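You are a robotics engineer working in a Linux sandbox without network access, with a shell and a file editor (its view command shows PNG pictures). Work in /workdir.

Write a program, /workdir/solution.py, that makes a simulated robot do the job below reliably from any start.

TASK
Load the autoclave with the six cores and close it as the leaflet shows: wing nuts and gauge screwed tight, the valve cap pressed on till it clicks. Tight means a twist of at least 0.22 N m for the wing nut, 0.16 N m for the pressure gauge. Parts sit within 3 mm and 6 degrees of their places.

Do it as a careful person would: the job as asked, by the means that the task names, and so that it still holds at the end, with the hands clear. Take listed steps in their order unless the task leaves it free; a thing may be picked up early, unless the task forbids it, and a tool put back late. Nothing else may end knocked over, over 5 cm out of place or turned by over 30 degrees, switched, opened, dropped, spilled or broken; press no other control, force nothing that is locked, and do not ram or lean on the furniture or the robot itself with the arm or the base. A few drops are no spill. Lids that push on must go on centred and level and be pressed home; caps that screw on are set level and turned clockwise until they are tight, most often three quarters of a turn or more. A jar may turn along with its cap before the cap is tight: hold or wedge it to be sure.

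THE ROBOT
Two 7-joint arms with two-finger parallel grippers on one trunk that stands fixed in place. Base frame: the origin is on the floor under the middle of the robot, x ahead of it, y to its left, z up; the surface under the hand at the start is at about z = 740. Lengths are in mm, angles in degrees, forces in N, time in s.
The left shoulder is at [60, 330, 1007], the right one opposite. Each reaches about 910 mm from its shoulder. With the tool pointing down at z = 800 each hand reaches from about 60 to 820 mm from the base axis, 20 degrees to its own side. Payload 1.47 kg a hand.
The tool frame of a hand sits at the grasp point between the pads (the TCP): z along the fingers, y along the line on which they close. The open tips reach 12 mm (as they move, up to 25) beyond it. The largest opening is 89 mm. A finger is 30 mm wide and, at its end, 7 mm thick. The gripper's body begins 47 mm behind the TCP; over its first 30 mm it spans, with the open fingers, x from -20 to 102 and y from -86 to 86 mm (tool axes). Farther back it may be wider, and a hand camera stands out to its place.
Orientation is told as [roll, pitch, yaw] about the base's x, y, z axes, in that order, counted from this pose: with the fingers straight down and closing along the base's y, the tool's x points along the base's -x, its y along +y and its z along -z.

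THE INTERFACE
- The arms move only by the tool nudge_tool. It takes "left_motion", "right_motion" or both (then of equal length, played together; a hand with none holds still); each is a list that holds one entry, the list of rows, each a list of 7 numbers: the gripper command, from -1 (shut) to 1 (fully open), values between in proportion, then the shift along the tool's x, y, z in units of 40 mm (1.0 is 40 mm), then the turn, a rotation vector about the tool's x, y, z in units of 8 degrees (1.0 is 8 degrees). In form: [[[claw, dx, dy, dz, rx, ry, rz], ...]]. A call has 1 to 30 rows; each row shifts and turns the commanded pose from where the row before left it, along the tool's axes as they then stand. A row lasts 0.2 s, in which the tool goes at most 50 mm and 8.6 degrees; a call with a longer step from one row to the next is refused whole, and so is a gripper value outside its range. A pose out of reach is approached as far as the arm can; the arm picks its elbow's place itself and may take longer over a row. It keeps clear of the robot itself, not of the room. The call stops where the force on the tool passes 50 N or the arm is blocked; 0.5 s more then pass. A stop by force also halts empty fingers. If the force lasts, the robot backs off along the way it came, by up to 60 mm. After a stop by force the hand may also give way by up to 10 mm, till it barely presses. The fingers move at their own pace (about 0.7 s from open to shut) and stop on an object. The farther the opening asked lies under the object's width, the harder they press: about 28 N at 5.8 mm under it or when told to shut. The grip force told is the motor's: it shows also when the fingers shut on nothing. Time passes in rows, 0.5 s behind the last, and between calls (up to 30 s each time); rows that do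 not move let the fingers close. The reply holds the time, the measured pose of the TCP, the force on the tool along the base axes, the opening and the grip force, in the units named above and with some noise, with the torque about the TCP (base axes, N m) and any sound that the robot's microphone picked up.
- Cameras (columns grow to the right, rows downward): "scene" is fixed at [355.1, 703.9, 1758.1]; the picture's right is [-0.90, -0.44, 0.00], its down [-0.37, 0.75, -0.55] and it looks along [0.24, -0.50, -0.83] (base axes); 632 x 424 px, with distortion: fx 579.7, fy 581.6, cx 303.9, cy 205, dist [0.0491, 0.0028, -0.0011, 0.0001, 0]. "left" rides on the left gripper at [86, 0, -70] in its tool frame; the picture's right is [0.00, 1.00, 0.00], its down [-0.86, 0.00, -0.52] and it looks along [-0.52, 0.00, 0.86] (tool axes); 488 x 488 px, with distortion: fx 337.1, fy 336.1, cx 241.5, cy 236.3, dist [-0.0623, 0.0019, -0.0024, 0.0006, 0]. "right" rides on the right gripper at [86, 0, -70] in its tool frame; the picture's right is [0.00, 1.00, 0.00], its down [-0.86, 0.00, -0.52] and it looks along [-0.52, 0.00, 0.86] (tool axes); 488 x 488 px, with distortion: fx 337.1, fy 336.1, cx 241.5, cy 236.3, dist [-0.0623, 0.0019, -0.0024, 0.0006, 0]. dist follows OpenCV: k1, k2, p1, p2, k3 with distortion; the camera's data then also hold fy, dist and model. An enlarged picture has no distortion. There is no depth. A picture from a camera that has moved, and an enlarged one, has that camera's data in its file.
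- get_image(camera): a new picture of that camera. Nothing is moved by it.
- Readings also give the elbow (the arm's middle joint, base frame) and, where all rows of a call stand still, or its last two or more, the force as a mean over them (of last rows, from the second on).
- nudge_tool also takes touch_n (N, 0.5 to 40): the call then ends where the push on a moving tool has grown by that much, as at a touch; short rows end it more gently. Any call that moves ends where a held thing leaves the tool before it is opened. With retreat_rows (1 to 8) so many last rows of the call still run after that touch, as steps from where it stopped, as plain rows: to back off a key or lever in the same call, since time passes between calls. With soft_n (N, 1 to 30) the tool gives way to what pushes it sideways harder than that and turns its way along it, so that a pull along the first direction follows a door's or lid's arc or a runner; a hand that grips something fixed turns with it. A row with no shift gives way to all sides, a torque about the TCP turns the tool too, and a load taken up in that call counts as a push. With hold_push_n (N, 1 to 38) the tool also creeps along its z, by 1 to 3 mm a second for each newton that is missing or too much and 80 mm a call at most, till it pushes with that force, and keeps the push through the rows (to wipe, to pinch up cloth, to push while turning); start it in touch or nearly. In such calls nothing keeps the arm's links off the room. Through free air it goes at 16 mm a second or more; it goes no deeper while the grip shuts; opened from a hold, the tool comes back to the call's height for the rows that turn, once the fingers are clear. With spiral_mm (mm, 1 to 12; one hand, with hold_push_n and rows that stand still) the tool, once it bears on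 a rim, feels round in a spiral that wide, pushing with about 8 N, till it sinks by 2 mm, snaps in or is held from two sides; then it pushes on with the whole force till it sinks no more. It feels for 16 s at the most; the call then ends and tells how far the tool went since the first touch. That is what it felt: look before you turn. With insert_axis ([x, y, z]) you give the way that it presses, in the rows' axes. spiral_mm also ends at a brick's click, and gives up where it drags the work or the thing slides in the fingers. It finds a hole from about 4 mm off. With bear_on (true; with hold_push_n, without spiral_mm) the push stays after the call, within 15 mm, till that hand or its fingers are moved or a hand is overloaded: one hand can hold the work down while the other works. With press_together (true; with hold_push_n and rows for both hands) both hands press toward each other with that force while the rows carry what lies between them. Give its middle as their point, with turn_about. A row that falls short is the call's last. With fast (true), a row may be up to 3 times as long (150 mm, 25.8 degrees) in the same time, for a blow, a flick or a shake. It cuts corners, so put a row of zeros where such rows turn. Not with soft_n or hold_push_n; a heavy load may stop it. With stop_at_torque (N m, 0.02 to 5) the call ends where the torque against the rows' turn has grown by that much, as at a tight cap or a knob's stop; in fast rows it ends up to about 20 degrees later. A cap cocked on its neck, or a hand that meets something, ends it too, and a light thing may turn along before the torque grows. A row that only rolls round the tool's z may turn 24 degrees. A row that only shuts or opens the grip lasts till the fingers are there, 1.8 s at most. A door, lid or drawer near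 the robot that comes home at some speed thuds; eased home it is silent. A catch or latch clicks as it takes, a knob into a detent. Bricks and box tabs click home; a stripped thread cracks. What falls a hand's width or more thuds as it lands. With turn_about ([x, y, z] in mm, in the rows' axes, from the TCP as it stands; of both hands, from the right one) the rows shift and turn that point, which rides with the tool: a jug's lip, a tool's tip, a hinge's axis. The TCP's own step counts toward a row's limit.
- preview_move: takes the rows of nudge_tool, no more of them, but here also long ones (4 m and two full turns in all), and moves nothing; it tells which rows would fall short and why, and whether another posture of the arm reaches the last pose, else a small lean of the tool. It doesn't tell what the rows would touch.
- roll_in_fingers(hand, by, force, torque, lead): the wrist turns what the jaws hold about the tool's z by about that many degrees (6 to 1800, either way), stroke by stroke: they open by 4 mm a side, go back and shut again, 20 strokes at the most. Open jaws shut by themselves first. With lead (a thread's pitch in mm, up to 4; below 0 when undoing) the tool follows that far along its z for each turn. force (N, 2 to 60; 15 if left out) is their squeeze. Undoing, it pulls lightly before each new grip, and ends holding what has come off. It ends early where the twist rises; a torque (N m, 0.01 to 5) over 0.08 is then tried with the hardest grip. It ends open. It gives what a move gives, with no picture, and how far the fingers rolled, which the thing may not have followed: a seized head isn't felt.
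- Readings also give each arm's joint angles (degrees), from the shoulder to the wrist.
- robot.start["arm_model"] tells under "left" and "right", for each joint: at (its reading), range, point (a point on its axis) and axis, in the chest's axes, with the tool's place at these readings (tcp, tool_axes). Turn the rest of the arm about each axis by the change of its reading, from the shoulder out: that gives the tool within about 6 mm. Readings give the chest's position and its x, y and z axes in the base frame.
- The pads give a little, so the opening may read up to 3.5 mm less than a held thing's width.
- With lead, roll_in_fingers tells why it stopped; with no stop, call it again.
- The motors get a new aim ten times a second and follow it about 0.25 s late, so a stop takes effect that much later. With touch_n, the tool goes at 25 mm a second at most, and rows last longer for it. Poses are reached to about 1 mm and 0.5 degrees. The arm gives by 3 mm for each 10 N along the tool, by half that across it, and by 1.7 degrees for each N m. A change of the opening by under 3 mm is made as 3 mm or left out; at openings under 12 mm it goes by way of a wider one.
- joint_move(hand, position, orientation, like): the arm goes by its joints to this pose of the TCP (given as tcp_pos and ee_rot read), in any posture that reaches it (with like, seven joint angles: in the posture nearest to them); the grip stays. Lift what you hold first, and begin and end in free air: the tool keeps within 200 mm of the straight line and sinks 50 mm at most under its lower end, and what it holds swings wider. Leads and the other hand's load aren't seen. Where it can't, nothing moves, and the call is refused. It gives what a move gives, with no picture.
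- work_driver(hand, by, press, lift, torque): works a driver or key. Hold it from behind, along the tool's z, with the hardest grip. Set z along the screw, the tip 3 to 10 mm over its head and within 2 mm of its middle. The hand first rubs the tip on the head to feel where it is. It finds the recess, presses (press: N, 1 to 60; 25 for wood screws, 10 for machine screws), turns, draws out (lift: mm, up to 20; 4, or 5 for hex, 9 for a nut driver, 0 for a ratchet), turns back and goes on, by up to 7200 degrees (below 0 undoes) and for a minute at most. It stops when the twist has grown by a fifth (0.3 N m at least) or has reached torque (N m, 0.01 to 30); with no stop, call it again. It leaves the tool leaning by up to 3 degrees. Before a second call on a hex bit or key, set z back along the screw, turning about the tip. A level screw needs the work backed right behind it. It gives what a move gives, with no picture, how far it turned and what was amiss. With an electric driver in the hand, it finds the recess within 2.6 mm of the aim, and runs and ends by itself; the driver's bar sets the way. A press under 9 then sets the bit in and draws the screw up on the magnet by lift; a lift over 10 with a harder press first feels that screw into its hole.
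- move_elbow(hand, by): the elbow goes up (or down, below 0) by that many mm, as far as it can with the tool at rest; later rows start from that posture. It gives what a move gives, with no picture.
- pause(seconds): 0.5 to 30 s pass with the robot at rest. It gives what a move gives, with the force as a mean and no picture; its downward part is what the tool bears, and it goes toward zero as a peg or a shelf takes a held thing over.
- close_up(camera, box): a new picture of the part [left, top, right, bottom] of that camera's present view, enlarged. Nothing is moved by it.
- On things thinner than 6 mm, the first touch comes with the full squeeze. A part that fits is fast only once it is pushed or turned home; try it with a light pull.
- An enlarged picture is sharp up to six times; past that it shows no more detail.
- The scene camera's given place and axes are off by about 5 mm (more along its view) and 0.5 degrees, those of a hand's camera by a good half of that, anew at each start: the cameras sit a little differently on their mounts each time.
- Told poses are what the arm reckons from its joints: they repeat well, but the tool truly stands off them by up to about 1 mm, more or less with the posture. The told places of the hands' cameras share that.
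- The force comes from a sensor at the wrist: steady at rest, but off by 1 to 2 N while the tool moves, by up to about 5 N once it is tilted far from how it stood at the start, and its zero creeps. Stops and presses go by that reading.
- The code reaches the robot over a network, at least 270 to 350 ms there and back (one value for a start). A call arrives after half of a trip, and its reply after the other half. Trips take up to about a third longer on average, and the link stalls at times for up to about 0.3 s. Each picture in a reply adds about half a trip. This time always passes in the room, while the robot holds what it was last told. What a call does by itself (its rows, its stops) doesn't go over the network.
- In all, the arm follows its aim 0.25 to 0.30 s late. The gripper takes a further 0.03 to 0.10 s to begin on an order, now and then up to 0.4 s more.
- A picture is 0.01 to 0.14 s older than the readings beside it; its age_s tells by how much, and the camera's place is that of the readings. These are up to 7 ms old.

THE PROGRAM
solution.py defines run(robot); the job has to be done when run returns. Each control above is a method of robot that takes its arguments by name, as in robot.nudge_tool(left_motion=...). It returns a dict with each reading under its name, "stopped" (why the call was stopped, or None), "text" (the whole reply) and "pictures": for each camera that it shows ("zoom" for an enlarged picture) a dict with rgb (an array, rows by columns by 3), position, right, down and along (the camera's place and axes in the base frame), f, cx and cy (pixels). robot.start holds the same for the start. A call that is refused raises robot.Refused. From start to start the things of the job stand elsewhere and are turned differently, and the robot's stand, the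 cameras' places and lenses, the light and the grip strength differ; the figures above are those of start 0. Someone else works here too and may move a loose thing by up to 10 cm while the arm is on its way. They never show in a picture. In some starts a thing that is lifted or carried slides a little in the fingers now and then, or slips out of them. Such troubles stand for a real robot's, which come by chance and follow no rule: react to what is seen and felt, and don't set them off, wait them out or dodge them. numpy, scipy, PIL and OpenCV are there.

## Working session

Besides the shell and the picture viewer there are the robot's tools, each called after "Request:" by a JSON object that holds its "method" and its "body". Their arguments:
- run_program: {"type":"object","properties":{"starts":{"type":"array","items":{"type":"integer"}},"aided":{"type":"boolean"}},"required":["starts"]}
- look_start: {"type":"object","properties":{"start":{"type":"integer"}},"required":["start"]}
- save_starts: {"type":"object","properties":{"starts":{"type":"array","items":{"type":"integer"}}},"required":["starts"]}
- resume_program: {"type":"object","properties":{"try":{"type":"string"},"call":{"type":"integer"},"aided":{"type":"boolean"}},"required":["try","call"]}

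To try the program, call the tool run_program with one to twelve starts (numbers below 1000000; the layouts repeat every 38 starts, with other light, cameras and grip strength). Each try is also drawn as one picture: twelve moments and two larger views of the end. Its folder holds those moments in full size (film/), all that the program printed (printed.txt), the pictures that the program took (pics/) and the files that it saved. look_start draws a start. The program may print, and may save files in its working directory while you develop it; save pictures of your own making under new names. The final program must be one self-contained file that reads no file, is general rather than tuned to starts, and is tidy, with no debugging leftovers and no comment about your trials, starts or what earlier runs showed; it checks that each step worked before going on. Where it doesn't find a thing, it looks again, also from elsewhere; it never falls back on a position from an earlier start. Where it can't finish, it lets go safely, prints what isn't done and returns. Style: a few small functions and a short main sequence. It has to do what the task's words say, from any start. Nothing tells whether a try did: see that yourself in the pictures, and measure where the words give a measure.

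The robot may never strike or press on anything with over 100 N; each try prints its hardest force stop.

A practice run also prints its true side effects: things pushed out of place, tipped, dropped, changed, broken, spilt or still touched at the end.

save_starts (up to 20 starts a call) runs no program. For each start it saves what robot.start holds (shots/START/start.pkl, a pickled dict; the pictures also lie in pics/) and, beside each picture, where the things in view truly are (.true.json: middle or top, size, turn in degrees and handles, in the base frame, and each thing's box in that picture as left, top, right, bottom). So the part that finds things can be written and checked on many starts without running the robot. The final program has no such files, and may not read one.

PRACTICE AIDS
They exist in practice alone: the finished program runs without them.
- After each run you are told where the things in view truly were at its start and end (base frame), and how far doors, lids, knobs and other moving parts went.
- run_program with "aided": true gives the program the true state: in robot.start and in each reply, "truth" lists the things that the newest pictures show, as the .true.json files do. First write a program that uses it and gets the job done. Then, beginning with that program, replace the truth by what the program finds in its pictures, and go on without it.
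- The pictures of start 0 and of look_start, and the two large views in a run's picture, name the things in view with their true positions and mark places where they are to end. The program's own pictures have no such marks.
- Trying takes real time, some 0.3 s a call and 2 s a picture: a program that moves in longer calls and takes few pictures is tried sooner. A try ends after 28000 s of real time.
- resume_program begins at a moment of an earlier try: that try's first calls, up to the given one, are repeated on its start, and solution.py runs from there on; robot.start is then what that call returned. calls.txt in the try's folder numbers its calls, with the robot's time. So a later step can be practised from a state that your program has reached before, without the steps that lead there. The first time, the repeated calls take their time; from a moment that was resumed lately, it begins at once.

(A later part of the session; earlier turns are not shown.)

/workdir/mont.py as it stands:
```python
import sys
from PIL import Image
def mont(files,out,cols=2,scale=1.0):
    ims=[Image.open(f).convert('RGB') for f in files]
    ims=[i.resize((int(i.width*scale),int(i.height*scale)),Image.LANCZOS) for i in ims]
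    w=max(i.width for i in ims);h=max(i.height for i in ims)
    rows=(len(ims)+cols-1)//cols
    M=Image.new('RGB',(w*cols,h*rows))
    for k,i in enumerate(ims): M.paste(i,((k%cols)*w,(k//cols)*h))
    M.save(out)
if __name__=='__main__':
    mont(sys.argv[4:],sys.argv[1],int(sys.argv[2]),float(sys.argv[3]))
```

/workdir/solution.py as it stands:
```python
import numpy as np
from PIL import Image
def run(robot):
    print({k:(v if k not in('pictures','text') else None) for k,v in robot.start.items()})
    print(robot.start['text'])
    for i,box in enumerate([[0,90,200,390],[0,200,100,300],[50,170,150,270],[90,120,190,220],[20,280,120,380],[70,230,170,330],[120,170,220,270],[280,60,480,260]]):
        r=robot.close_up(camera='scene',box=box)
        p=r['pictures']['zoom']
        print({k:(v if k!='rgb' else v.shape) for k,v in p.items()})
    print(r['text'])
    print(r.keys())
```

View /workdir/v/a.png

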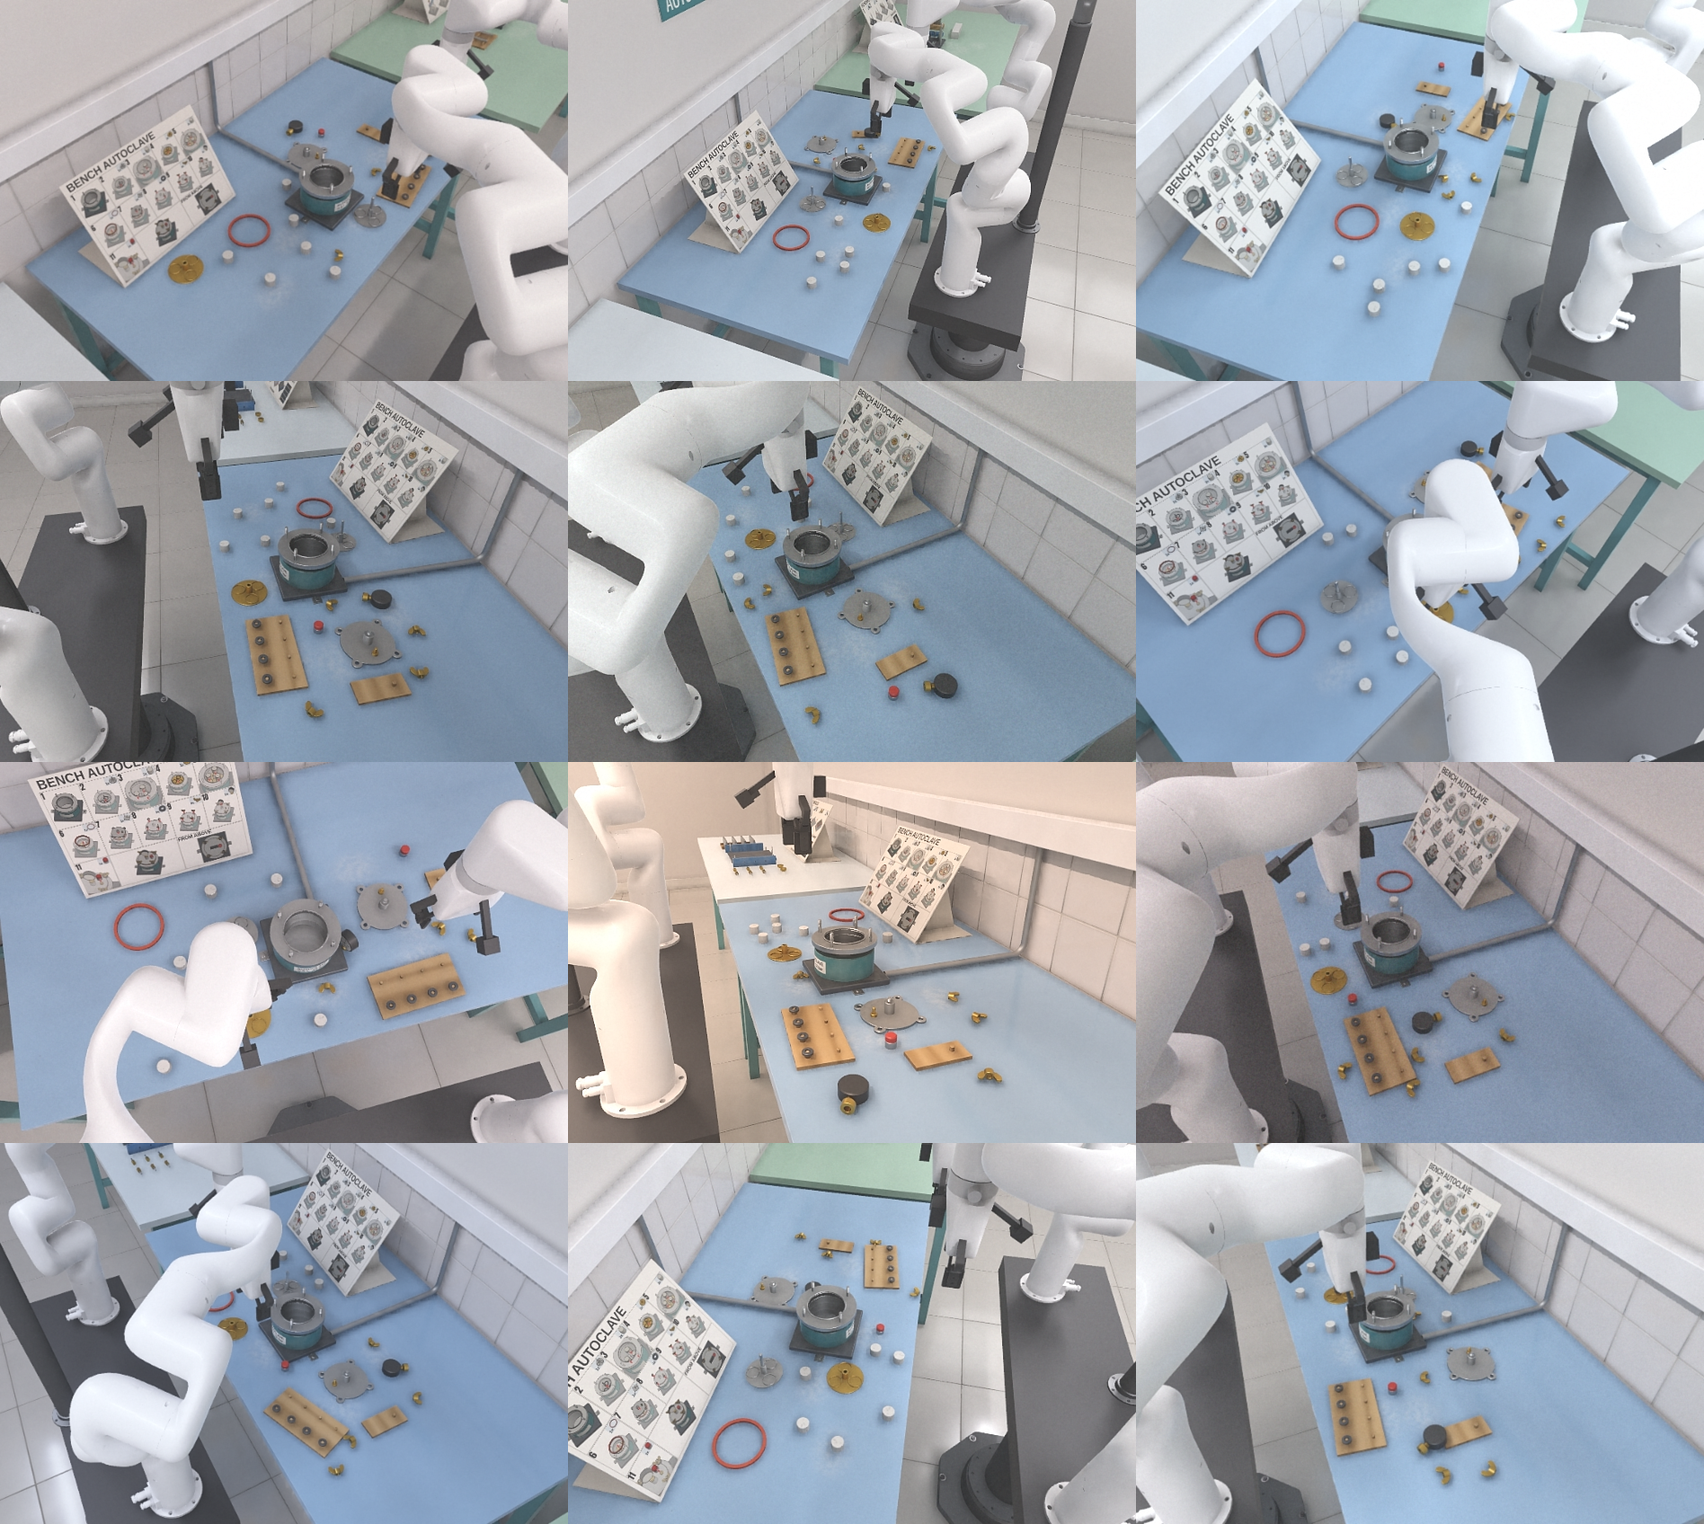

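```bash
cd /workdir; python3 - <<'EOF'
import json,pickle,numpy as np
st=pickle.load(open(f'shots/0/start.pkl','rb'))
print(json.dumps(st['arm_model']['left']))
print(json.dumps(st['arm_model']['right']))
from collections import defaultdict
D=defaultdict(list)
for s in range(20):
    T={}
    for c in ['scene','left','right']:
        for t in json.load(open(f'shots/{s}/pics/000_{c}.true.json'))['things']:
            T[(t['name'],tuple(t['centre']))]=t
    for k,t in T.items(): D[t['name']].append(t['centre']+[t['tilt'],*t['foot_top_z']])
for n,v in D.items():
    v=np.array(v); print(n,len(v),v.min(0),v.max(0))
    d=np.minimum(np.hypot(v[:,0]-60,v[:,1]-330),np.hypot(v[:,0]-60,v[:,1]+330)); print('   reach',np.sort(d)[-5:].round())
print([r for r in D['wing nut'] if r[2]!=748 or r[4]!=740 or r[3]!=90])
for s in range(0,20,3):
    st=pickle.load(open(f'shots/{s}/start.pkl','rb'))
    p=st['pictures']['left'];print(s,p['f'],p['fy'],p['cx'],p['cy'],p['dist'],st['left_ee_rot'],st['left_joint angles'],st['right_joint angles'])
EOF
python3 -c "import cv2,scipy,numpy;print(cv2.__version__,scipy.__version__,numpy.__version__)"; pip list 2>/dev/null | head -30; which gcc g++ cc
```

```text
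{"at": [51.85, -29.44, -16.77, 115.89, -8.14, 92.56, -143.2], "range": [[-175.0, 175.0], [-116.0, 118.0], [-175.0, 175.0], [-3.0, 181.0], [-175.0, 175.0], [-95.0, 178.0], [-175.0, 175.0]], "point": [[60.0, 330.0, 0.0], [60.0, 330.0, 0.0], [-29.0, 443.2, 255.2], [10.0, 418.2, 279.9], [288.0, 224.0, 371.3], [288.0, 224.0, 371.3], [348.7, 178.6, 274.2]], "axis": [[0.0, 0.0, -1.0], [0.7864, 0.6177, 0.0], [0.3036, -0.3865, -0.8709], [0.5978, 0.789, -0.1418], [-0.8001, 0.5984, -0.0431], [0.5989, 0.8008, -0.0003], [0.0014, -0.0007, 1.0]], "slides": [false, false, false, false, false, false, false], "tcp": [348.5, 178.7, 124.4], "tool_axes": [[-1.0, -0.0002, 0.0014], [-0.0002, 1.0, 0.0007], [-0.0014, 0.0007, -1.0]]}
{"at": [64.32, -25.85, -24.38, 111.88, -10.39, 91.88, -138.18], "range": [[-175.0, 175.0], [-116.0, 118.0], [-175.0, 175.0], [-3.0, 181.0], [-175.0, 175.0], [-95.0, 178.0], [-175.0, 175.0]], "point": [[60.0, -330.0, 0.0], [60.0, -330.0, 0.0], [4.6, -445.2, 263.7], [42.8, -415.8, 284.5], [305.5, -199.8, 372.1], [305.5, -199.8, 372.1], [362.2, -149.1, 275.1]], "axis": [[0.0, 0.0, 1.0], [-0.9012, 0.4334, 0.0], [-0.189, -0.393, 0.8999], [-0.6599, 0.7295, 0.18], [0.7453, 0.6659, 0.0332], [-0.6663, 0.7457, -0.0003], [0.0004, 0.0, -1.0]], "slides": [false, false, false, false, false, false, false], "tcp": [362.3, -149.1, 125.3], "tool_axes": [[-1.0, 0.0007, -0.0004], [0.0007, 1.0, 0.0], [0.0004, 0.0, -1.0]]}
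lower carrier 20 [420. -72. 779.   0. 740. 818.] [787. 271. 779.   0. 740. 818.]
   reach [703. 723. 741. 744. 753.]
core shelf 20 [321. -52. 754.   0. 740. 768.] [790. 425. 754.   0. 740. 768.]
   reach [518. 518. 560. 569. 732.]
concrete core 120 [288. -74. 752.   0. 740. 764.] [800. 538. 752.   0. 740. 764.]
   reach [744. 753. 777. 781. 783.]
red seal 20 [398. 186. 744.   0. 740. 748.] [800. 433. 744.   0. 740. 748.]
   reach [699. 702. 707. 709. 742.]
autoclave lid 20 [ 525. -285.  760.    0.  740.  781.] [ 836. -105.  760.    0.  740.  781.]
   reach [725. 738. 741. 767. 795.]
thick washer 80 [ 308. -460.  757.    0.  755.  760.] [578. -31. 757.   0. 755. 760.]
   reach [529. 544. 551. 562. 579.]
wing nut 40 [ 288. -502.  748.   90.  734.  756.] [791. 108. 756.  90. 742. 769.]
   reach [633. 652. 653. 655. 731.]
[[493.0, 31.0, 748.0, 90, 734.0, 761.0], [552.0, -328.0, 756.0, 90, 742.0, 769.0]]
0 337.1 336.1 241.5 236.3 [-0.0623  0.0019 -0.0024  0.0006  0.    ] [0.0, 0.1, 0.0] [51.8, -29.4, -16.8, 115.9, -8.1, 92.6, -143.2] [64.3, -25.9, -24.4, 111.9, -10.4, 91.9, -138.2]
3 337.1 336.1 241.5 236.3 [-0.0623  0.0019 -0.0024  0.0006  0.    ] [0.0, 0.0, -0.2] [60.5, -25.1, -21.7, 113.2, -9.0, 90.3, -139.6] [55.8, -21.5, -18.0, 118.9, -6.6, 81.6, -140.1]
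6 337.1 336.1 241.5 236.3 [-0.0623  0.0019 -0.0024  0.0006  0.    ] [0.0, 0.1, -0.1] [62.9, -26.8, -24.0, 118.0, -10.5, 86.8, -138.2] [83.5, -17.9, -49.6, 114.0, -13.8, 78.2, -141.8]
9 337.1 336.1 241.5 236.3 [-0.0623  0.0019 -0.0024  0.0006  0.    ] [0.0, 0.0, 0.0] [37.3, -20.8, -14.7, 116.3, -5.2, 83.9, -155.9] [63.6, -32.1, -24.7, 118.1, -12.8, 91.6, -138.0]
12 337.1 336.1 241.5 236.3 [-0.0623  0.0019 -0.0024  0.0006  0.    ] [-0.1, 0.2, 0.1] [64.4, -17.8, -34.6, 114.0, -10.0, 81.0, -147.1] [77.0, -37.1, -44.4, 123.4, -25.1, 85.5, -138.8]
15 337.1 336.1 241.5 236.3 [-0.0623  0.0019 -0.0024  0.0006  0.    ] [0.0, -0.2, 0.0] [83.1, -42.5, -45.7, 120.6, -29.1, 91.7, -134.9] [84.0, -18.0, -50.3, 115.4, -13.9, 76.6, -141.8]
18 337.1 336.1 241.5 236.3 [-0.0623  0.0019 -0.0024  0.0006  0.    ] [-0.1, -0.1, 0.0] [-33.4, -25.5, 18.3, 123.9, 8.0, 80.4, 161.9] [6.2, 9.0, 27.0, 81.5, -4.1, 90.4, -147.1]
4.12.0 1.16.1 2.3.5which: no gcc in (/usr/local/sbin:/usr/local/bin:/usr/sbin:/usr/bin:/sbin:/bin)
which: no g++ in (/usr/local/sbin:/usr/local/bin:/usr/sbin:/usr/bin:/sbin:/bin)
which: no cc in (/usr/local/sbin:/usr/local/bin:/usr/sbin:/usr/bin:/sbin:/bin)
```

```bash
cd /workdir; mkdir -p src; cat > src/x_base.py <<'EOF'
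import numpy as np, time, pickle
from scipy.spatial.transform import Rotation as Rot
R0=np.diag([-1.,1,-1])
def rpy(r,p,y): return Rot.from_euler('xyz',[r,p,y],degrees=True).as_matrix()@R0
class H:
    def __init__(s,robot,name):
        s.robot=robot;s.n=name;s.g=1.0;s.read(robot.start)
    def read(s,r):
        s.r=r
        if s.n+'_tcp_pos' in r:
            s.p=np.array(r[s.n+'_tcp_pos']);s.R=rpy(*r[s.n+'_ee_rot']);s.w=r[s.n+'_gripper_width'];s.F=np.array(r[s.n+'_force']);s.T=np.array(r[s.n+'_torque']);s.q=r[s.n+'_joint angles']
        return r
    def rows(s,ways,step=45,turn=8):
        p,R=s.p.copy(),s.R.copy();out=[]
        for P,Q in ways:
            P=np.array(P,float);Q=R if Q is None else Q
            rv=Rot.from_matrix(R.T@Q).as_rotvec(degrees=True)
            n=max(1,int(np.ceil(max(np.linalg.norm(P-p)/step,np.linalg.norm(rv)/turn))))
            d=(P-p)/n;dR=Rot.from_rotvec(rv/n,degrees=True).as_matrix()
            for i in range(n):
                out.append([s.g,*(R.T@d/40),*(rv/n/8)]);R=R@dR
            p=P
        return [[float(x) for x in r] for r in out]
    def play(s,rows,**k):
        for i in range(0,len(rows),30):
            r=s.read(s.robot.nudge_tool(**{s.n+'_motion':[rows[i:i+30]]},**k))
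            if r['stopped']: print('STOP',r['stopped']);break
        return r
    def go(s,*ways,step=45,turn=8,**k): return s.play(s.rows(ways,step,turn),**k)
    def grip(s,g,n=1):
        s.g=g;return s.play([[g,0,0,0,0,0,0]]*n)
    def show(s,t=''):
        r=s.r;print(t,'p',s.p,'rot',r[s.n+'_ee_rot'],'w',s.w,'ff',r[s.n+'_finger_force'],'F',s.F,'T',s.T,'q',s.q,'t',r['clock'],r['stopped'])
EOF
cat > src/x1.py <<'EOF'
def run(robot):
    L=H(robot,'left');Rr=H(robot,'right')
    t=time.time()
    r=L.go(([430,150,1000],rpy(0,0,30)));L.show();print(r['text']);print(r['pictures'].keys(),time.time()-t)
    for i in range(3):
        t=time.time()
        L.play([[1,0,0,0,0,0,0]]);L.show();print(time.time()-t)
    r=robot.preview_move(left_motion=[[[1,0,0,0,0,0,-40]]]);print(r)
    r=robot.preview_move(left_motion=[[[1,0,0,0,0,0,10]]]);print(r)
    r=robot.preview_move(left_motion=[[[1,-10,0,5,0,0,0]]]);print(r)
    t=time.time()
    r=robot.get_image(camera='left');print(r['text'],r.keys(),time.time()-t)
    t=time.time()
    r=robot.pause(seconds=0.5);print(r['text'],time.time()-t)
    t=time.time()
    r=robot.joint_move(hand='left',position=[500,250,950],orientation=[0,0,120]);print(r['text'],time.time()-t)
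    L.read(r)
    for g in (0.5,0,-0.5,-0.8,-1,1):
        L.grip(g);L.show(g)
EOF
cat src/x_base.py src/x1.py > solution.py
```

```text
(no output)
```

Request:
{"method": "run_program", "body": {"starts": [0]}}

```text
start 0: the program ran to its end; ended at 17 s after 16 calls; force stops 0; side effects: none; picture: runs/003_start0/film.png
truly, at the start (base frame, mm): lower carrier middle [702.0, 234.0, 779.0], turned 91.0 degrees; core shelf middle [563.0, 230.0, 754.0], turned -80.0 degrees; concrete core middle [428.0, 194.0, 752.0], turned -5.0 degrees; concrete core middle [394.0, 127.0, 752.0], turned 60.0 degrees; concrete core middle [764.0, 63.0, 752.0], turned -125.0 degrees; concrete core middle [496.0, 324.0, 752.0], turned 135.0 degrees; concrete core middle [356.0, 270.0, 752.0], turned 90.0 degrees; concrete core middle [487.0, 398.0, 752.0], turned -171.0 degrees; red seal middle [672.0, 415.0, 744.0], turned -92.0 degrees; autoclave lid middle [734.0, -139.0, 760.0], turned 88.0 degrees; thick washer middle [435.0, -113.0, 757.0], turned -98.0 degrees; thick washer middle [428.0, -163.0, 757.0], turned -98.0 degrees; thick washer middle [421.0, -212.0, 757.0], turned -98.0 degrees; thick washer middle [413.0, -262.0, 757.0], turned -98.0 degrees; wing nut middle [382.0, 57.0, 748.0], turned 174.0 degrees; wing nut middle [426.0, -48.0, 748.0], turned 67.0 degrees
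truly, at the end (base frame, mm): lower carrier middle [702.0, 234.0, 779.0], turned 91.0 degrees; core shelf middle [563.0, 230.0, 754.0], turned -80.0 degrees; concrete core middle [428.0, 194.0, 752.0], turned -5.0 degrees; concrete core middle [394.0, 127.0, 752.0], turned 60.0 degrees; concrete core middle [764.0, 63.0, 752.0], turned -125.0 degrees; concrete core middle [496.0, 324.0, 752.0], turned 135.0 degrees; concrete core middle [356.0, 270.0, 752.0], turned 90.0 degrees; concrete core middle [487.0, 398.0, 752.0], turned -171.0 degrees; red seal middle [672.0, 415.0, 744.0], turned -92.0 degrees; autoclave lid middle [734.0, -139.0, 760.0], turned 88.0 degrees; thick washer middle [435.0, -113.0, 757.0], turned -98.0 degrees; thick washer middle [428.0, -163.0, 757.0], turned -98.0 degrees; thick washer middle [421.0, -212.0, 757.0], turned -98.0 degrees; thick washer middle [413.0, -262.0, 757.0], turned -98.0 degrees; wing nut middle [382.0, 57.0, 748.0], turned 174.0 degrees; wing nut middle [426.0, -48.0, 748.0], turned 67.0 degrees
ct_keys(['stopped', 'text', 'taken', 'pictures']) 0.3889033794403076
clock: 7.2
left_tcp_pos: [429.9, 150.7, 1000.1]
left_ee_rot: [-0.2, -0.2, 30.1]
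left_force: [-0.1, -0.1, 0.0]
left_mean force: [-0.17, 0.11, 0.09]
left_torque: [0.01, -0.01, 0.0]
left_gripper_width: 88.8
left_finger_force: 0.0
left_joint angles: [46.2, -13.3, -18.6, 124.7, -4.6, 67.6, -120.2]
left_elbow: [59.0, 355.1, 1303.9]
right_tcp_pos: [362.5, -149.2, 1132.0]
right_ee_rot: [0.0, 0.0, 0.0]
right_force: [0.0, -0.4, 0.0]
right_mean force: [0.0, -0.24, -0.08]
right_torque: [0.06, 0.0, 0.0]
right_gripper_width: 88.8
right_finger_force: 0.0
right_joint angles: [64.3, -25.9, -24.4, 111.9, -10.4, 91.9, -138.2]
right_elbow: [43.0, -416.0, 1292.1]
chest position: [-0.1, -0.1, 1007.1]
chest axes: [[1.0, 0.0, 0.0], [0.0, 1.0, 0.0], [0.0, 0.0, 1.0]] 0.25478577613830566
clock: 9.6
left_tcp_pos: [500.5, 250.6, 950.2]
left_ee_rot: [-0.1, -0.2, 120.0]
left_force: [-0.1, 0.1, 0.1]
left_torque: [-0.01, -0.02, 0.0]
left_gripper_width: 88.8
left_finger_force: 0.1
left_joint angles: [6.5, -3.1, 3.7, 123.2, 0.0, 59.9, -49.7]
left_elbow: [96.0, 322.1, 1301.9]
right_tcp_pos: [362.5, -149.1, 1132.0]
right_ee_rot: [0.0, 0.0, 0.0]
right_force: [0.1, -0.3, 0.1]
right_torque: [0.05, 0.01, 0.01]
right_gripper_width: 88.8
right_finger_force: 0.1
right_joint angles: [64.3, -25.9, -24.4, 111.9, -10.4, 91.9, -138.2]
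right_elbow: [43.0, -416.0, 1292.1]
chest position: [-0.1, -0.1, 1007.1]
chest axes: [[1.0, 0.0, 0.0], [0.0, 1.0, 0.0], [0.0, 0.0, 1.0]] 0.4971637725830078
0.5 p [500.3 250.4 950.2] rot [-0.1, -0.2, 119.9] w 66.8 ff 0.1 F [-0.3  0.1  0. ] T [-0.02 -0.03  0.  ] q [6.6, -3.1, 3.7, 123.3, -0.1, 59.8, -49.8] t 10.8 None
0 p [500.3 250.4 950.2] rot [-0.1, -0.2, 119.9] w 44.1 ff 0.1 F [-0.1  0.3  0.1] T [-0.05 -0.01  0.  ] q [6.6, -3.1, 3.7, 123.3, -0.1, 59.8, -49.8] t 12.0 None
-0.5 p [500.3 250.4 950.2] rot [-0.1, -0.2, 119.9] w 22.1 ff 0.1 F [-0.1  0.   0.1] T [-0.01 -0.01  0.  ] q [6.6, -3.1, 3.7, 123.3, 0.0, 59.8, -49.8] t 13.2 None
-0.8 p [500.3 250.4 950.2] rot [-0.1, -0.2, 119.9] w 8.0 ff 0.1 F [-0.1  0.   0. ] T [-0.01 -0.01  0.  ] q [6.6, -3.1, 3.7, 123.3, -0.1, 59.8, -49.8] t 14.5 None
-1 p [500.3 250.4 950.2] rot [-0.1, -0.2, 119.9] w 0.0 ff 22.0 F [-0.2  0.1  0. ] T [-0.03 -0.03  0.  ] q [6.6, -3.1, 3.7, 123.3, -0.1, 59.8, -49.8] t 15.7 None
1 p [500.3 250.4 950.2] rot [-0.1, -0.2, 119.9] w 88.8 ff 0.0 F [-0.2  0.1 -0.1] T [-0.03 -0.03  0.  ] q [6.6, -3.1, 3.7, 123.3, -0.1, 59.8, -49.8] t 17.3 None
```

```bash
cd /workdir; d=$(ls -d runs/* | tail -1); cat $d/printed.txt; ls $d/pics | head -30; cat $d/calls.txt
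```

```text
 p [430.2 150.9 999.8] rot [0.0, -0.1, 30.2] w 88.8 ff 0.1 F [ 0.3 -0.1  0.3] T [0.01 0.04 0.01] q [46.2, -13.0, -18.7, 124.5, -4.5, 67.9, -120.1] t 1.5 None
clock: 1.5
left_tcp_pos: [430.2, 150.9, 999.8]
left_ee_rot: [0.0, -0.1, 30.2]
left_force: [0.3, -0.1, 0.3]
left_torque: [0.01, 0.04, 0.01]
left_gripper_width: 88.8
left_finger_force: 0.1
left_joint angles: [46.2, -13.0, -18.7, 124.5, -4.5, 67.9, -120.1]
left_elbow: [60.0, 354.0, 1304.0]
right_tcp_pos: [362.5, -149.1, 1132.0]
right_ee_rot: [0.0, 0.0, 0.0]
right_force: [0.2, -0.1, 0.1]
right_torque: [0.01, 0.02, 0.0]
right_gripper_width: 88.8
right_finger_force: 0.0
right_joint angles: [64.3, -25.9, -24.4, 111.9, -10.4, 91.9, -138.2]
right_elbow: [43.0, -416.0, 1292.1]
left joints allow a turn about the tool's z of: [60.0, -300.0]
chest position: [0.0, -0.1, 1007.1]
chest axes: [[1.0, 0.0, 0.0], [0.0, 1.0, 0.0001], [0.0, -0.0001, 1.0]]
dict_keys([]) 0.34057068824768066
 p [ 429.9  150.7 1000.1] rot [-0.2, -0.2, 30.1] w 88.8 ff 0.0 F [0.2 0.1 0. ] T [-0.02  0.02  0.  ] q [46.2, -13.3, -18.6, 124.8, -4.6, 67.6, -120.2] t 2.5 None
0.20749425888061523
 p [ 429.9  150.7 1000.1] rot [-0.2, -0.2, 30.1] w 88.8 ff 0.0 F [ 0.  -0.1 -0.1] T [0.01 0.   0.  ] q [46.2, -13.3, -18.6, 124.7, -4.6, 67.6, -120.2] t 3.6 None
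0.21418380737304688
 p [ 429.9  150.7 1000.1] rot [-0.2, -0.2, 30.1] w 88.8 ff 0.1 F [0.  0.1 0.2] T [-0.02  0.    0.  ] q [46.2, -13.3, -18.6, 124.7, -4.6, 67.6, -120.2] t 4.6 None
0.20740890502929688
{'stopped': None, 'text': 'every row is in reach', 'every row is in reach': '', 'pictures': {}}
{'stopped': None, 'text': 'every row is in reach', 'every row is in reach': '', 'pictures': {}}
{'stopped': None, 'text': 'every row is in reach', 'every row is in reach': '', 'pictures': {}}
taken dict_keys(['stopped', 'text', 'taken', 'pictures']) 0.3889033794403076
clock: 7.2
left_tcp_pos: [429.9, 150.7, 1000.1]
left_ee_rot: [-0.2, -0.2, 30.1]
left_force: [-0.1, -0.1, 0.0]
left_mean force: [-0.17, 0.11, 0.09]
left_torque: [0.01, -0.01, 0.0]
left_gripper_width: 88.8
left_finger_force: 0.0
left_joint angles: [46.2, -13.3, -18.6, 124.7, -4.6, 67.6, -120.2]
left_elbow: [59.0, 355.1, 1303.9]
right_tcp_pos: [362.5, -149.2, 1132.0]
right_ee_rot: [0.0, 0.0, 0.0]
right_force: [0.0, -0.4, 0.0]
right_mean force: [0.0, -0.24, -0.08]
right_torque: [0.06, 0.0, 0.0]
right_gripper_width: 88.8
right_finger_force: 0.0
right_joint angles: [64.3, -25.9, -24.4, 111.9, -10.4, 91.9, -138.2]
right_elbow: [43.0, -416.0, 1292.1]
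chest position: [-0.1, -0.1, 1007.1]
chest axes: [[1.0, 0.0, 0.0], [0.0, 1.0, 0.0], [0.0, 0.0, 1.0]] 0.25478577613830566
clock: 9.6
left_tcp_pos: [500.5, 250.6, 950.2]
left_ee_rot: [-0.1, -0.2, 120.0]
left_force: [-0.1, 0.1, 0.1]
left_torque: [-0.01, -0.02, 0.0]
left_gripper_width: 88.8
left_finger_force: 0.1
left_joint angles: [6.5, -3.1, 3.7, 123.2, 0.0, 59.9, -49.7]
left_elbow: [96.0, 322.1, 1301.9]
right_tcp_pos: [362.5, -149.1, 1132.0]
right_ee_rot: [0.0, 0.0, 0.0]
right_force: [0.1, -0.3, 0.1]
right_torque: [0.05, 0.01, 0.01]
right_gripper_width: 88.8
right_finger_force: 0.1
right_joint angles: [64.3, -25.9, -24.4, 111.9, -10.4, 91.9, -138.2]
right_elbow: [43.0, -416.0, 1292.1]
chest position: [-0.1, -0.1, 1007.1]
chest axes: [[1.0, 0.0, 0.0], [0.0, 1.0, 0.0], [0.0, 0.0, 1.0]] 0.4971637725830078
0.5 p [500.3 250.4 950.2] rot [-0.1, -0.2, 119.9] w 66.8 ff 0.1 F [-0.3  0.1  0. ] T [-0.02 -0.03  0.  ] q [6.6, -3.1, 3.7, 123.3, -0.1, 59.8, -49.8] t 10.8 None
0 p [500.3 250.4 950.2] rot [-0.1, -0.2, 119.9] w 44.1 ff 0.1 F [-0.1  0.3  0.1] T [-0.05 -0.01  0.  ] q [6.6, -3.1, 3.7, 123.3, -0.1, 59.8, -49.8] t 12.0 None
-0.5 p [500.3 250.4 950.2] rot [-0.1, -0.2, 119.9] w 22.1 ff 0.1 F [-0.1  0.   0.1] T [-0.01 -0.01  0.  ] q [6.6, -3.1, 3.7, 123.3, 0.0, 59.8, -49.8] t 13.2 None
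-0.8 p [500.3 250.4 950.2] rot [-0.1, -0.2, 119.9] w 8.0 ff 0.1 F [-0.1  0.   0. ] T [-0.01 -0.01  0.  ] q [6.6, -3.1, 3.7, 123.3, -0.1, 59.8, -49.8] t 14.5 None
-1 p [500.3 250.4 950.2] rot [-0.1, -0.2, 119.9] w 0.0 ff 22.0 F [-0.2  0.1  0. ] T [-0.03 -0.03  0.  ] q [6.6, -3.1, 3.7, 123.3, -0.1, 59.8, -49.8] t 15.7 None
1 p [500.3 250.4 950.2] rot [-0.1, -0.2, 119.9] w 88.8 ff 0.0 F [-0.2  0.1 -0.1] T [-0.03 -0.03  0.  ] q [6.6, -3.1, 3.7, 123.3, -0.1, 59.8, -49.8] t 17.3 None
000_left.json
000_left.png
000_right.json
000_right.png
000_scene.json
000_scene.png
009_left.json
009_left.png
1 1.5 s nudge_tool
2 2.5 s nudge_tool
3 3.6 s nudge_tool
4 4.6 s nudge_tool
5 4.9 s preview_move
6 5.2 s preview_move
7 5.4 s preview_move
8 5.7 s get_image
9 7.2 s pause
10 9.6 s joint_move
11 10.8 s nudge_tool
12 12.0 s nudge_tool
13 13.2 s nudge_tool
14 14.5 s nudge_tool
15 15.7 s nudge_tool
16 17.3 s nudge_tool
```

```bash
cd /workdir; cat >> src/x_base.py <<'EOF'
CAMP=np.array([86.,0,-70]);a_=np.radians(31.0)
CAMR=np.array([[0,1,0],[-np.cos(a_),0,-np.sin(a_)],[-np.sin(a_),0,np.cos(a_)]]).T
def Rz(a): return Rot.from_euler('z',a,degrees=True).as_matrix()
def ori(yaw,tilt=0): return Rz(yaw)@rpy(0,tilt,0)
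def view(pt,dist,yaw,tilt=0):
    R=ori(yaw,tilt);return np.array(pt,float)-dist*(R@CAMR[:,2])-R@CAMP,R
def proj(pic,P):
    d=np.asarray(P,float)-pic['position'];z=d@pic['along']
    return np.stack([pic['cx']+pic['f']*(d@pic['right'])/z,pic['cy']+pic.get('fy',pic['f'])*(d@pic['down'])/z],-1),z
def zoom(robot,cam,pic,P,half):
    (u,v),z=proj(pic,P);h=pic['f']*half/z
    return robot.close_up(camera=cam,box=[int(u-h),int(v-h),int(u+h),int(v+h)])['pictures']['zoom']
def img(robot,cam): return robot.get_image(camera=cam)['pictures'][cam]
EOF
cat > src/x1.py <<'EOF'
def run(robot):
    L=H(robot,'left');R=H(robot,'right')
    L.go(view([900,360,850],420,0,-15));p=img(robot,'left')
    for b in ([60,120,240,300],[240,120,420,300],[60,240,240,420],[240,240,420,420]):
        robot.close_up(camera='left',box=b)
    L.go(view([590,50,830],260,0,31));p=img(robot,'left');zoom(robot,'left',p,[590,50,830],100)
    L.go(view([590,50,830],260,0,0));p=img(robot,'left');zoom(robot,'left',p,[590,50,830],100)
    L.go(view([702,234,760],240,0,0));p=img(robot,'left');zoom(robot,'left',p,[702,234,770],60)
    L.go(view([563,230,750],240,0,0));p=img(robot,'left');zoom(robot,'left',p,[563,230,750],60)
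    L.go(([400,300,1000],ori(0)))
    R.go(view([734,-139,760],240,0,0));p=img(robot,'right');zoom(robot,'right',p,[734,-139,755],70)
    R.go(view([600,-100,750],240,0,0));p=img(robot,'right');zoom(robot,'right',p,[600,-100,750],60)
EOF
cat src/x_base.py src/x1.py > solution.py
```

```text
(no output)
```

Request:
{"method": "run_program", "body": {"starts": [0], "aided": true}}

```text
start 0: the program crashed; ended at 9 s after 9 calls; force stops 0; side effects: none; picture: runs/004_start0/film.png
truly, at the start (base frame, mm): lower carrier middle [702.0, 234.0, 779.0], turned 91.0 degrees; core shelf middle [563.0, 230.0, 754.0], turned -80.0 degrees; concrete core middle [428.0, 194.0, 752.0], turned -5.0 degrees; concrete core middle [394.0, 127.0, 752.0], turned 60.0 degrees; concrete core middle [764.0, 63.0, 752.0], turned -125.0 degrees; concrete core middle [496.0, 324.0, 752.0], turned 135.0 degrees; concrete core middle [356.0, 270.0, 752.0], turned 90.0 degrees; concrete core middle [487.0, 398.0, 752.0], turned -171.0 degrees; red seal middle [672.0, 415.0, 744.0], turned -92.0 degrees; autoclave lid middle [734.0, -139.0, 760.0], turned 88.0 degrees; thick washer middle [435.0, -113.0, 757.0], turned -98.0 degrees; thick washer middle [428.0, -163.0, 757.0], turned -98.0 degrees; thick washer middle [421.0, -212.0, 757.0], turned -98.0 degrees; thick washer middle [413.0, -262.0, 757.0], turned -98.0 degrees; wing nut middle [382.0, 57.0, 748.0], turned 174.0 degrees; wing nut middle [426.0, -48.0, 748.0], turned 67.0 degrees
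truly, at the end (base frame, mm): lower carrier middle [702.0, 234.0, 779.0], turned 91.0 degrees; core shelf middle [563.0, 230.0, 754.0], turned -80.0 degrees; concrete core middle [428.0, 194.0, 752.0], turned -5.0 degrees; concrete core middle [394.0, 127.0, 752.0], turned 60.0 degrees; concrete core middle [764.0, 63.0, 752.0], turned -125.0 degrees; concrete core middle [496.0, 324.0, 752.0], turned 135.0 degrees; concrete core middle [356.0, 270.0, 752.0], turned 90.0 degrees; concrete core middle [487.0, 398.0, 752.0], turned -171.0 degrees; red seal middle [672.0, 415.0, 744.0], turned -92.0 degrees; autoclave lid middle [734.0, -139.0, 760.0], turned 88.0 degrees; thick washer middle [435.0, -113.0, 757.0], turned -98.0 degrees; thick washer middle [428.0, -163.0, 757.0], turned -98.0 degrees; thick washer middle [421.0, -212.0, 757.0], turned -98.0 degrees; thick washer middle [413.0, -262.0, 757.0], turned -98.0 degrees; wing nut middle [382.0, 57.0, 748.0], turned 174.0 degrees; wing nut middle [426.0, -48.0, 748.0], turned 67.0 degrees
Traceback (most recent call last):
  File "solution.py", line 52, in run
    L.go(view([590,50,830],260,0,31));p=img(robot,'left');zoom(robot,'left',p,[590,50,830],100)
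                                                          ~~~~^^^^^^^^^^^^^^^^^^^^^^^^^^^^^^^^^
  File "solution.py", line 45, in zoom
    return robot.close_up(camera=cam,box=[int(u-h),int(v-h),int(u+h),int(v+h)])['pictures']['zoom']
           ~~~~~~~~~~~~~~^^^^^^^^^^^^^^^^^^^^^^^^^^^^^^^^^^^^^^^^^^^^^^^^^^^^^^
Refused: -63 is not a number from 0 to 488
```

```bash
cd /workdir; d=$(ls -d runs/* | tail -1); ls $d/pics/*.png | xargs -n1 basename | tr '\n' ' '; python3 mont.py v/a.png 3 1 $(ls $d/pics/*.png | tail -n +4 | head -5);  python3 mont.py v/b.png 3 1 $(ls $d/pics/*zoom.png | tail -n +5)
```

```text
000_left.png 000_right.png 000_scene.png 002_left.png 003_zoom.png 004_zoom.png 005_zoom.png 007_zoom.png 009_left.png Traceback (most recent call last):
  File "/workdir/mont.py", line 12, in <module>
    mont(sys.argv[4:],sys.argv[1],int(sys.argv[2]),float(sys.argv[3]))
    ~~~~^^^^^^^^^^^^^^^^^^^^^^^^^^^^^^^^^^^^^^^^^^^^^^^^^^^^^^^^^^^^^^
  File "/workdir/mont.py", line 6, in mont
    w=max(i.width for i in ims);h=max(i.height for i in ims)
ValueError: max() iterable argument is empty
```

View /workdir/v/a.png

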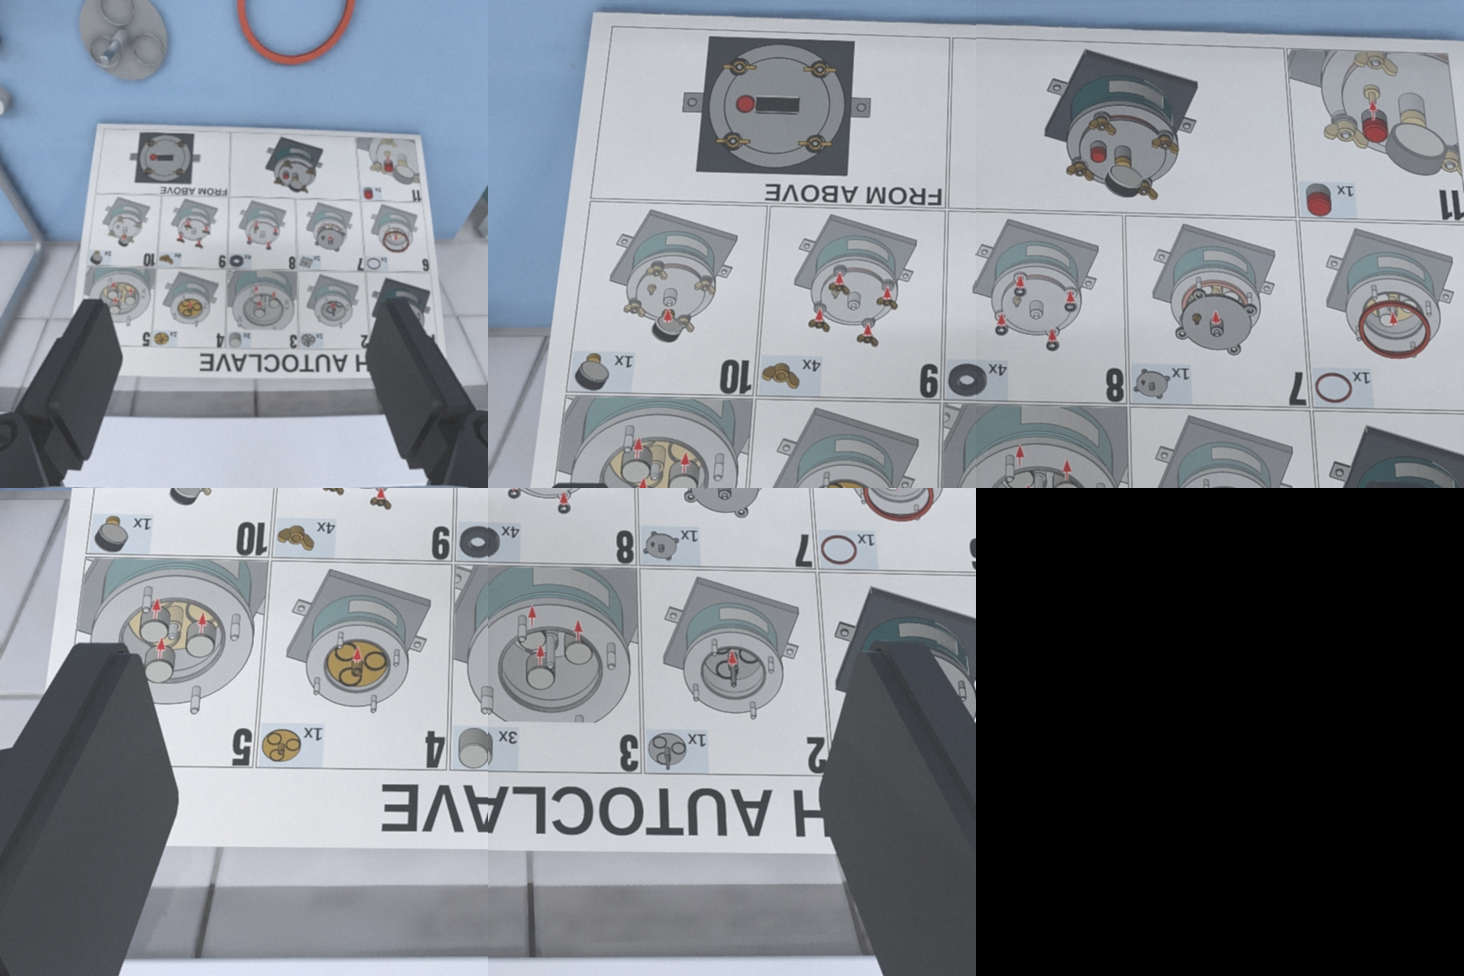

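View /workdir/v/b.png

```text
The path /workdir/v/b.png does not exist. Please provide a valid path.
```

```bash
cd /workdir; d=$(ls -d runs/* | tail -1); cat $d/pics/002_left.json; echo; cat $d/pics/009_left.json; echo; cat $d/calls.txt; python3 - <<'EOF'
exec(open('src/x_base.py').read())
print(view([900,360,850],420,0,-15)); print(view([590,50,830],260,0,31))
EOF
```

```text
{"position": [597.9, 358.6, 1141.1], "right": [0.0004, 1.0, 0.003], "down": [0.6927, -0.0024, 0.7213], "along": [0.7213, 0.0017, -0.6927], "f": 337.1, "cx": 241.5, "cy": 236.3, "fy": 336.1, "dist": [-0.0623, 0.0019, -0.0024, 0.0006, 0], "model": "radial", "age_s": 0.029}
{"position": [586.6, 194.8, 1120.0], "right": [-0.0001, 1.0, -0.0005], "down": [0.9291, 0.0003, 0.3699], "along": [0.3699, -0.0005, -0.9291], "f": 337.1, "cx": 241.5, "cy": 236.3, "fy": 336.1, "dist": [-0.0623, 0.0019, -0.0024, 0.0006, 0], "model": "radial", "age_s": 0.037}
1 3.8 s nudge_tool
2 4.1 s get_image
3 4.5 s close_up
4 5.0 s close_up
5 5.4 s close_up
6 5.8 s close_up
7 7.8 s nudge_tool
8 8.1 s get_image
(array([ 699.06423808,  360.        , 1096.40014563]), array([[-0.96592583,  0.        ,  0.25881905],
       [ 0.        ,  1.        ,  0.        ],
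       [-0.25881905,  0.        , -0.96592583]]))
(array([627.66372262,  50.        , 985.70501451]), array([[-0.8571673 ,  0.        , -0.51503807],
       [ 0.        ,  1.        ,  0.        ],
       [ 0.51503807,  0.        , -0.8571673 ]]))
```

```bash
cd /workdir; cat > src/x1.py <<'EOF'
def run(robot):
    L=H(robot,'left');R=H(robot,'right')
    L.go(view([900,360,850],420,0,-15));L.show()
    rows=L.rows([view([590,50,830],260,0,31)])
    print(robot.preview_move(left_motion=[rows])['text'])
    r=L.play(rows);L.show();print([l for l in r['text'].split('\n') if not l.startswith(('right','chest'))])
    L.read(robot.pause(seconds=1));L.show()
    r=L.go(view([590,50,830],260,0,31));L.show()
EOF
cat src/x_base.py src/x1.py > solution.py
```

```text
(no output)
```

Request:
{"method": "run_program", "body": {"starts": [0], "aided": true}}

```text
start 0: the program ran to its end; ended at 10 s after 5 calls; force stops 0; side effects: none; picture: runs/005_start0/film.png
truly, at the start (base frame, mm): lower carrier middle [702.0, 234.0, 779.0], turned 91.0 degrees; core shelf middle [563.0, 230.0, 754.0], turned -80.0 degrees; concrete core middle [428.0, 194.0, 752.0], turned -5.0 degrees; concrete core middle [394.0, 127.0, 752.0], turned 60.0 degrees; concrete core middle [764.0, 63.0, 752.0], turned -125.0 degrees; concrete core middle [496.0, 324.0, 752.0], turned 135.0 degrees; concrete core middle [356.0, 270.0, 752.0], turned 90.0 degrees; concrete core middle [487.0, 398.0, 752.0], turned -171.0 degrees; red seal middle [672.0, 415.0, 744.0], turned -92.0 degrees; autoclave lid middle [734.0, -139.0, 760.0], turned 88.0 degrees; thick washer middle [435.0, -113.0, 757.0], turned -98.0 degrees; thick washer middle [428.0, -163.0, 757.0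], turned -98.0 degrees; thick washer middle [421.0, -212.0, 757.0], turned -98.0 degrees; thick washer middle [413.0, -262.0, 757.0], turned -98.0 degrees; wing nut middle [382.0, 57.0, 748.0], turned 174.0 degrees; wing nut middle [426.0, -48.0, 748.0], turned 67.0 degrees
truly, at the end (base frame, mm): lower carrier middle [702.0, 234.0, 779.0], turned 91.0 degrees; core shelf middle [563.0, 230.0, 754.0], turned -80.0 degrees; concrete core middle [428.0, 194.0, 752.0], turned -5.0 degrees; concrete core middle [394.0, 127.0, 752.0], turned 60.0 degrees; concrete core middle [764.0, 63.0, 752.0], turned -125.0 degrees; concrete core middle [496.0, 324.0, 752.0], turned 135.0 degrees; concrete core middle [356.0, 270.0, 752.0], turned 90.0 degrees; concrete core middle [487.0, 398.0, 752.0], turned -171.0 degrees; red seal middle [672.0, 415.0, 744.0], turned -92.0 degrees; autoclave lid middle [734.0, -139.0, 760.0], turned 88.0 degrees; thick washer middle [435.0, -113.0, 757.0], turned -98.0 degrees; thick washer middle [428.0, -163.0, 757.0], turned -98.0 degrees; thick washer middle [421.0, -212.0, 757.0], turned -98.0 degrees; thick washer middle [413.0, -262.0, 757.0], turned -98.0 degrees; wing nut middle [382.0, 57.0, 748.0], turned 174.0 degrees; wing nut middle [426.0, -48.0, 748.0], turned 67.0 degrees
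 p [ 698.6  360.  1097.5] rot [0.2, -15.0, 0.0] w 88.8 ff 0.1 F [-0.2  0.2 -0.3] T [-0.03 -0.05 -0.01] q [132.3, -58.3, -79.7, 67.8, -70.1, 96.6, -153.8] t 4.4 None
left hand would fall short: row 5, 6, 7, 8 (row 5: joint 1 at its end (1 is at the shoulder); short by 31.0 mm and 5.0 degrees; no clear posture reaches the last pose from here; it does with the tool turned by [-18.0, -21.0, 11.0] degrees about the base axes)
 p [ 660.   195.6 1038. ] rot [0.0, 9.0, -0.2] w 88.8 ff 0.0 F [-0.3  0.4  0.1] T [-0.04 -0.05  0.  ] q [173.7, -61.6, -95.5, 30.7, -65.5, 119.5, -151.4] t 6.6 None
['clock: 6.6', 'left_tcp_pos: [660.0, 195.6, 1038.0]', 'left_ee_rot: [0.0, 9.0, -0.2]', 'left_force: [-0.3, 0.4, 0.1]', 'left_torque: [-0.04, -0.05, 0.0]', 'left_gripper_width: 88.8', 'left_finger_force: 0.0', 'left_joint angles: [173.7, -61.6, -95.5, 30.7, -65.5, 119.5, -151.4]', 'left_elbow: [324.0, 306.1, 1141.9]', 'left hand out of reach, approached as far as the arm can: row 5 (row 5: joint 1 at its end (1 is at the shoulder); short by 31.0 mm and 5.0 degrees)', "left joints allow a turn about the tool's z of: [20.0, -330.0]"]
 p [ 660.   195.5 1038. ] rot [0.0, 9.0, -0.2] w 88.8 ff 0.1 F [ 0.1 -0.1  0. ] T [ 0.01  0.01 -0.01] q [173.6, -61.6, -95.5, 30.9, -65.5, 119.4, -151.3] t 8.4 None
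 p [ 657.9  191.1 1034.8] rot [-0.2, 9.4, -0.2] w 88.8 ff 0.1 F [0.1 0.4 0.2] T [-0.06  0.01  0.01] q [173.0, -61.8, -95.0, 32.3, -65.0, 119.2, -150.2] t 10.2 None
```

```bash
cd /workdir; cat > src/x1.py <<'EOF'
def jm(h,p,R,like=None):
    e=Rot.from_matrix(R@R0.T).as_euler('xyz',degrees=True)
    k={'like':like} if like else {}
    h.read(h.robot.joint_move(hand=h.n,position=[float(x) for x in p],orientation=[float(x) for x in e],**k))
def run(robot):
    L=H(robot,'left');R=H(robot,'right')
    jm(R,[400,-350,1000],ori(180),[0,0,0,100,0,80,0]);R.show()
    jm(L,[500,200,1000],ori(120),[0,0,0,100,0,80,0]);L.show()
    L.go(view([590,50,830],260,160,31));L.show();p=img(robot,'left');zoom(robot,'left',p,[590,50,830],100)
    L.go(view([590,50,830],260,160,0));p=img(robot,'left');zoom(robot,'left',p,[590,50,810],110)
    L.go(view([590,50,830],260,90,-25));p=img(robot,'left');zoom(robot,'left',p,[590,50,810],110)
    L.go(view([702,234,760],260,90,-20));p=img(robot,'left');zoom(robot,'left',p,[702,234,775],55)
    L.go(view([563,230,750],240,90,-20));p=img(robot,'left');zoom(robot,'left',p,[563,230,750],55)
    L.go(view([563,230,750],240,120,31));p=img(robot,'left');zoom(robot,'left',p,[563,230,750],55)
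    L.go(([400,400,1000],ori(150)))
    R.go(view([734,-139,760],240,200,31));R.show();p=img(robot,'right');zoom(robot,'right',p,[734,-139,755],75)
    R.go(view([734,-139,760],260,270,-10));R.show();p=img(robot,'right');zoom(robot,'right',p,[734,-139,755],75)
    R.go(view([600,-100,750],260,200,31));p=img(robot,'right');zoom(robot,'right',p,[600,-100,750],60)
EOF
cat src/x_base.py src/x1.py > solution.py
```

```text
(no output)
```

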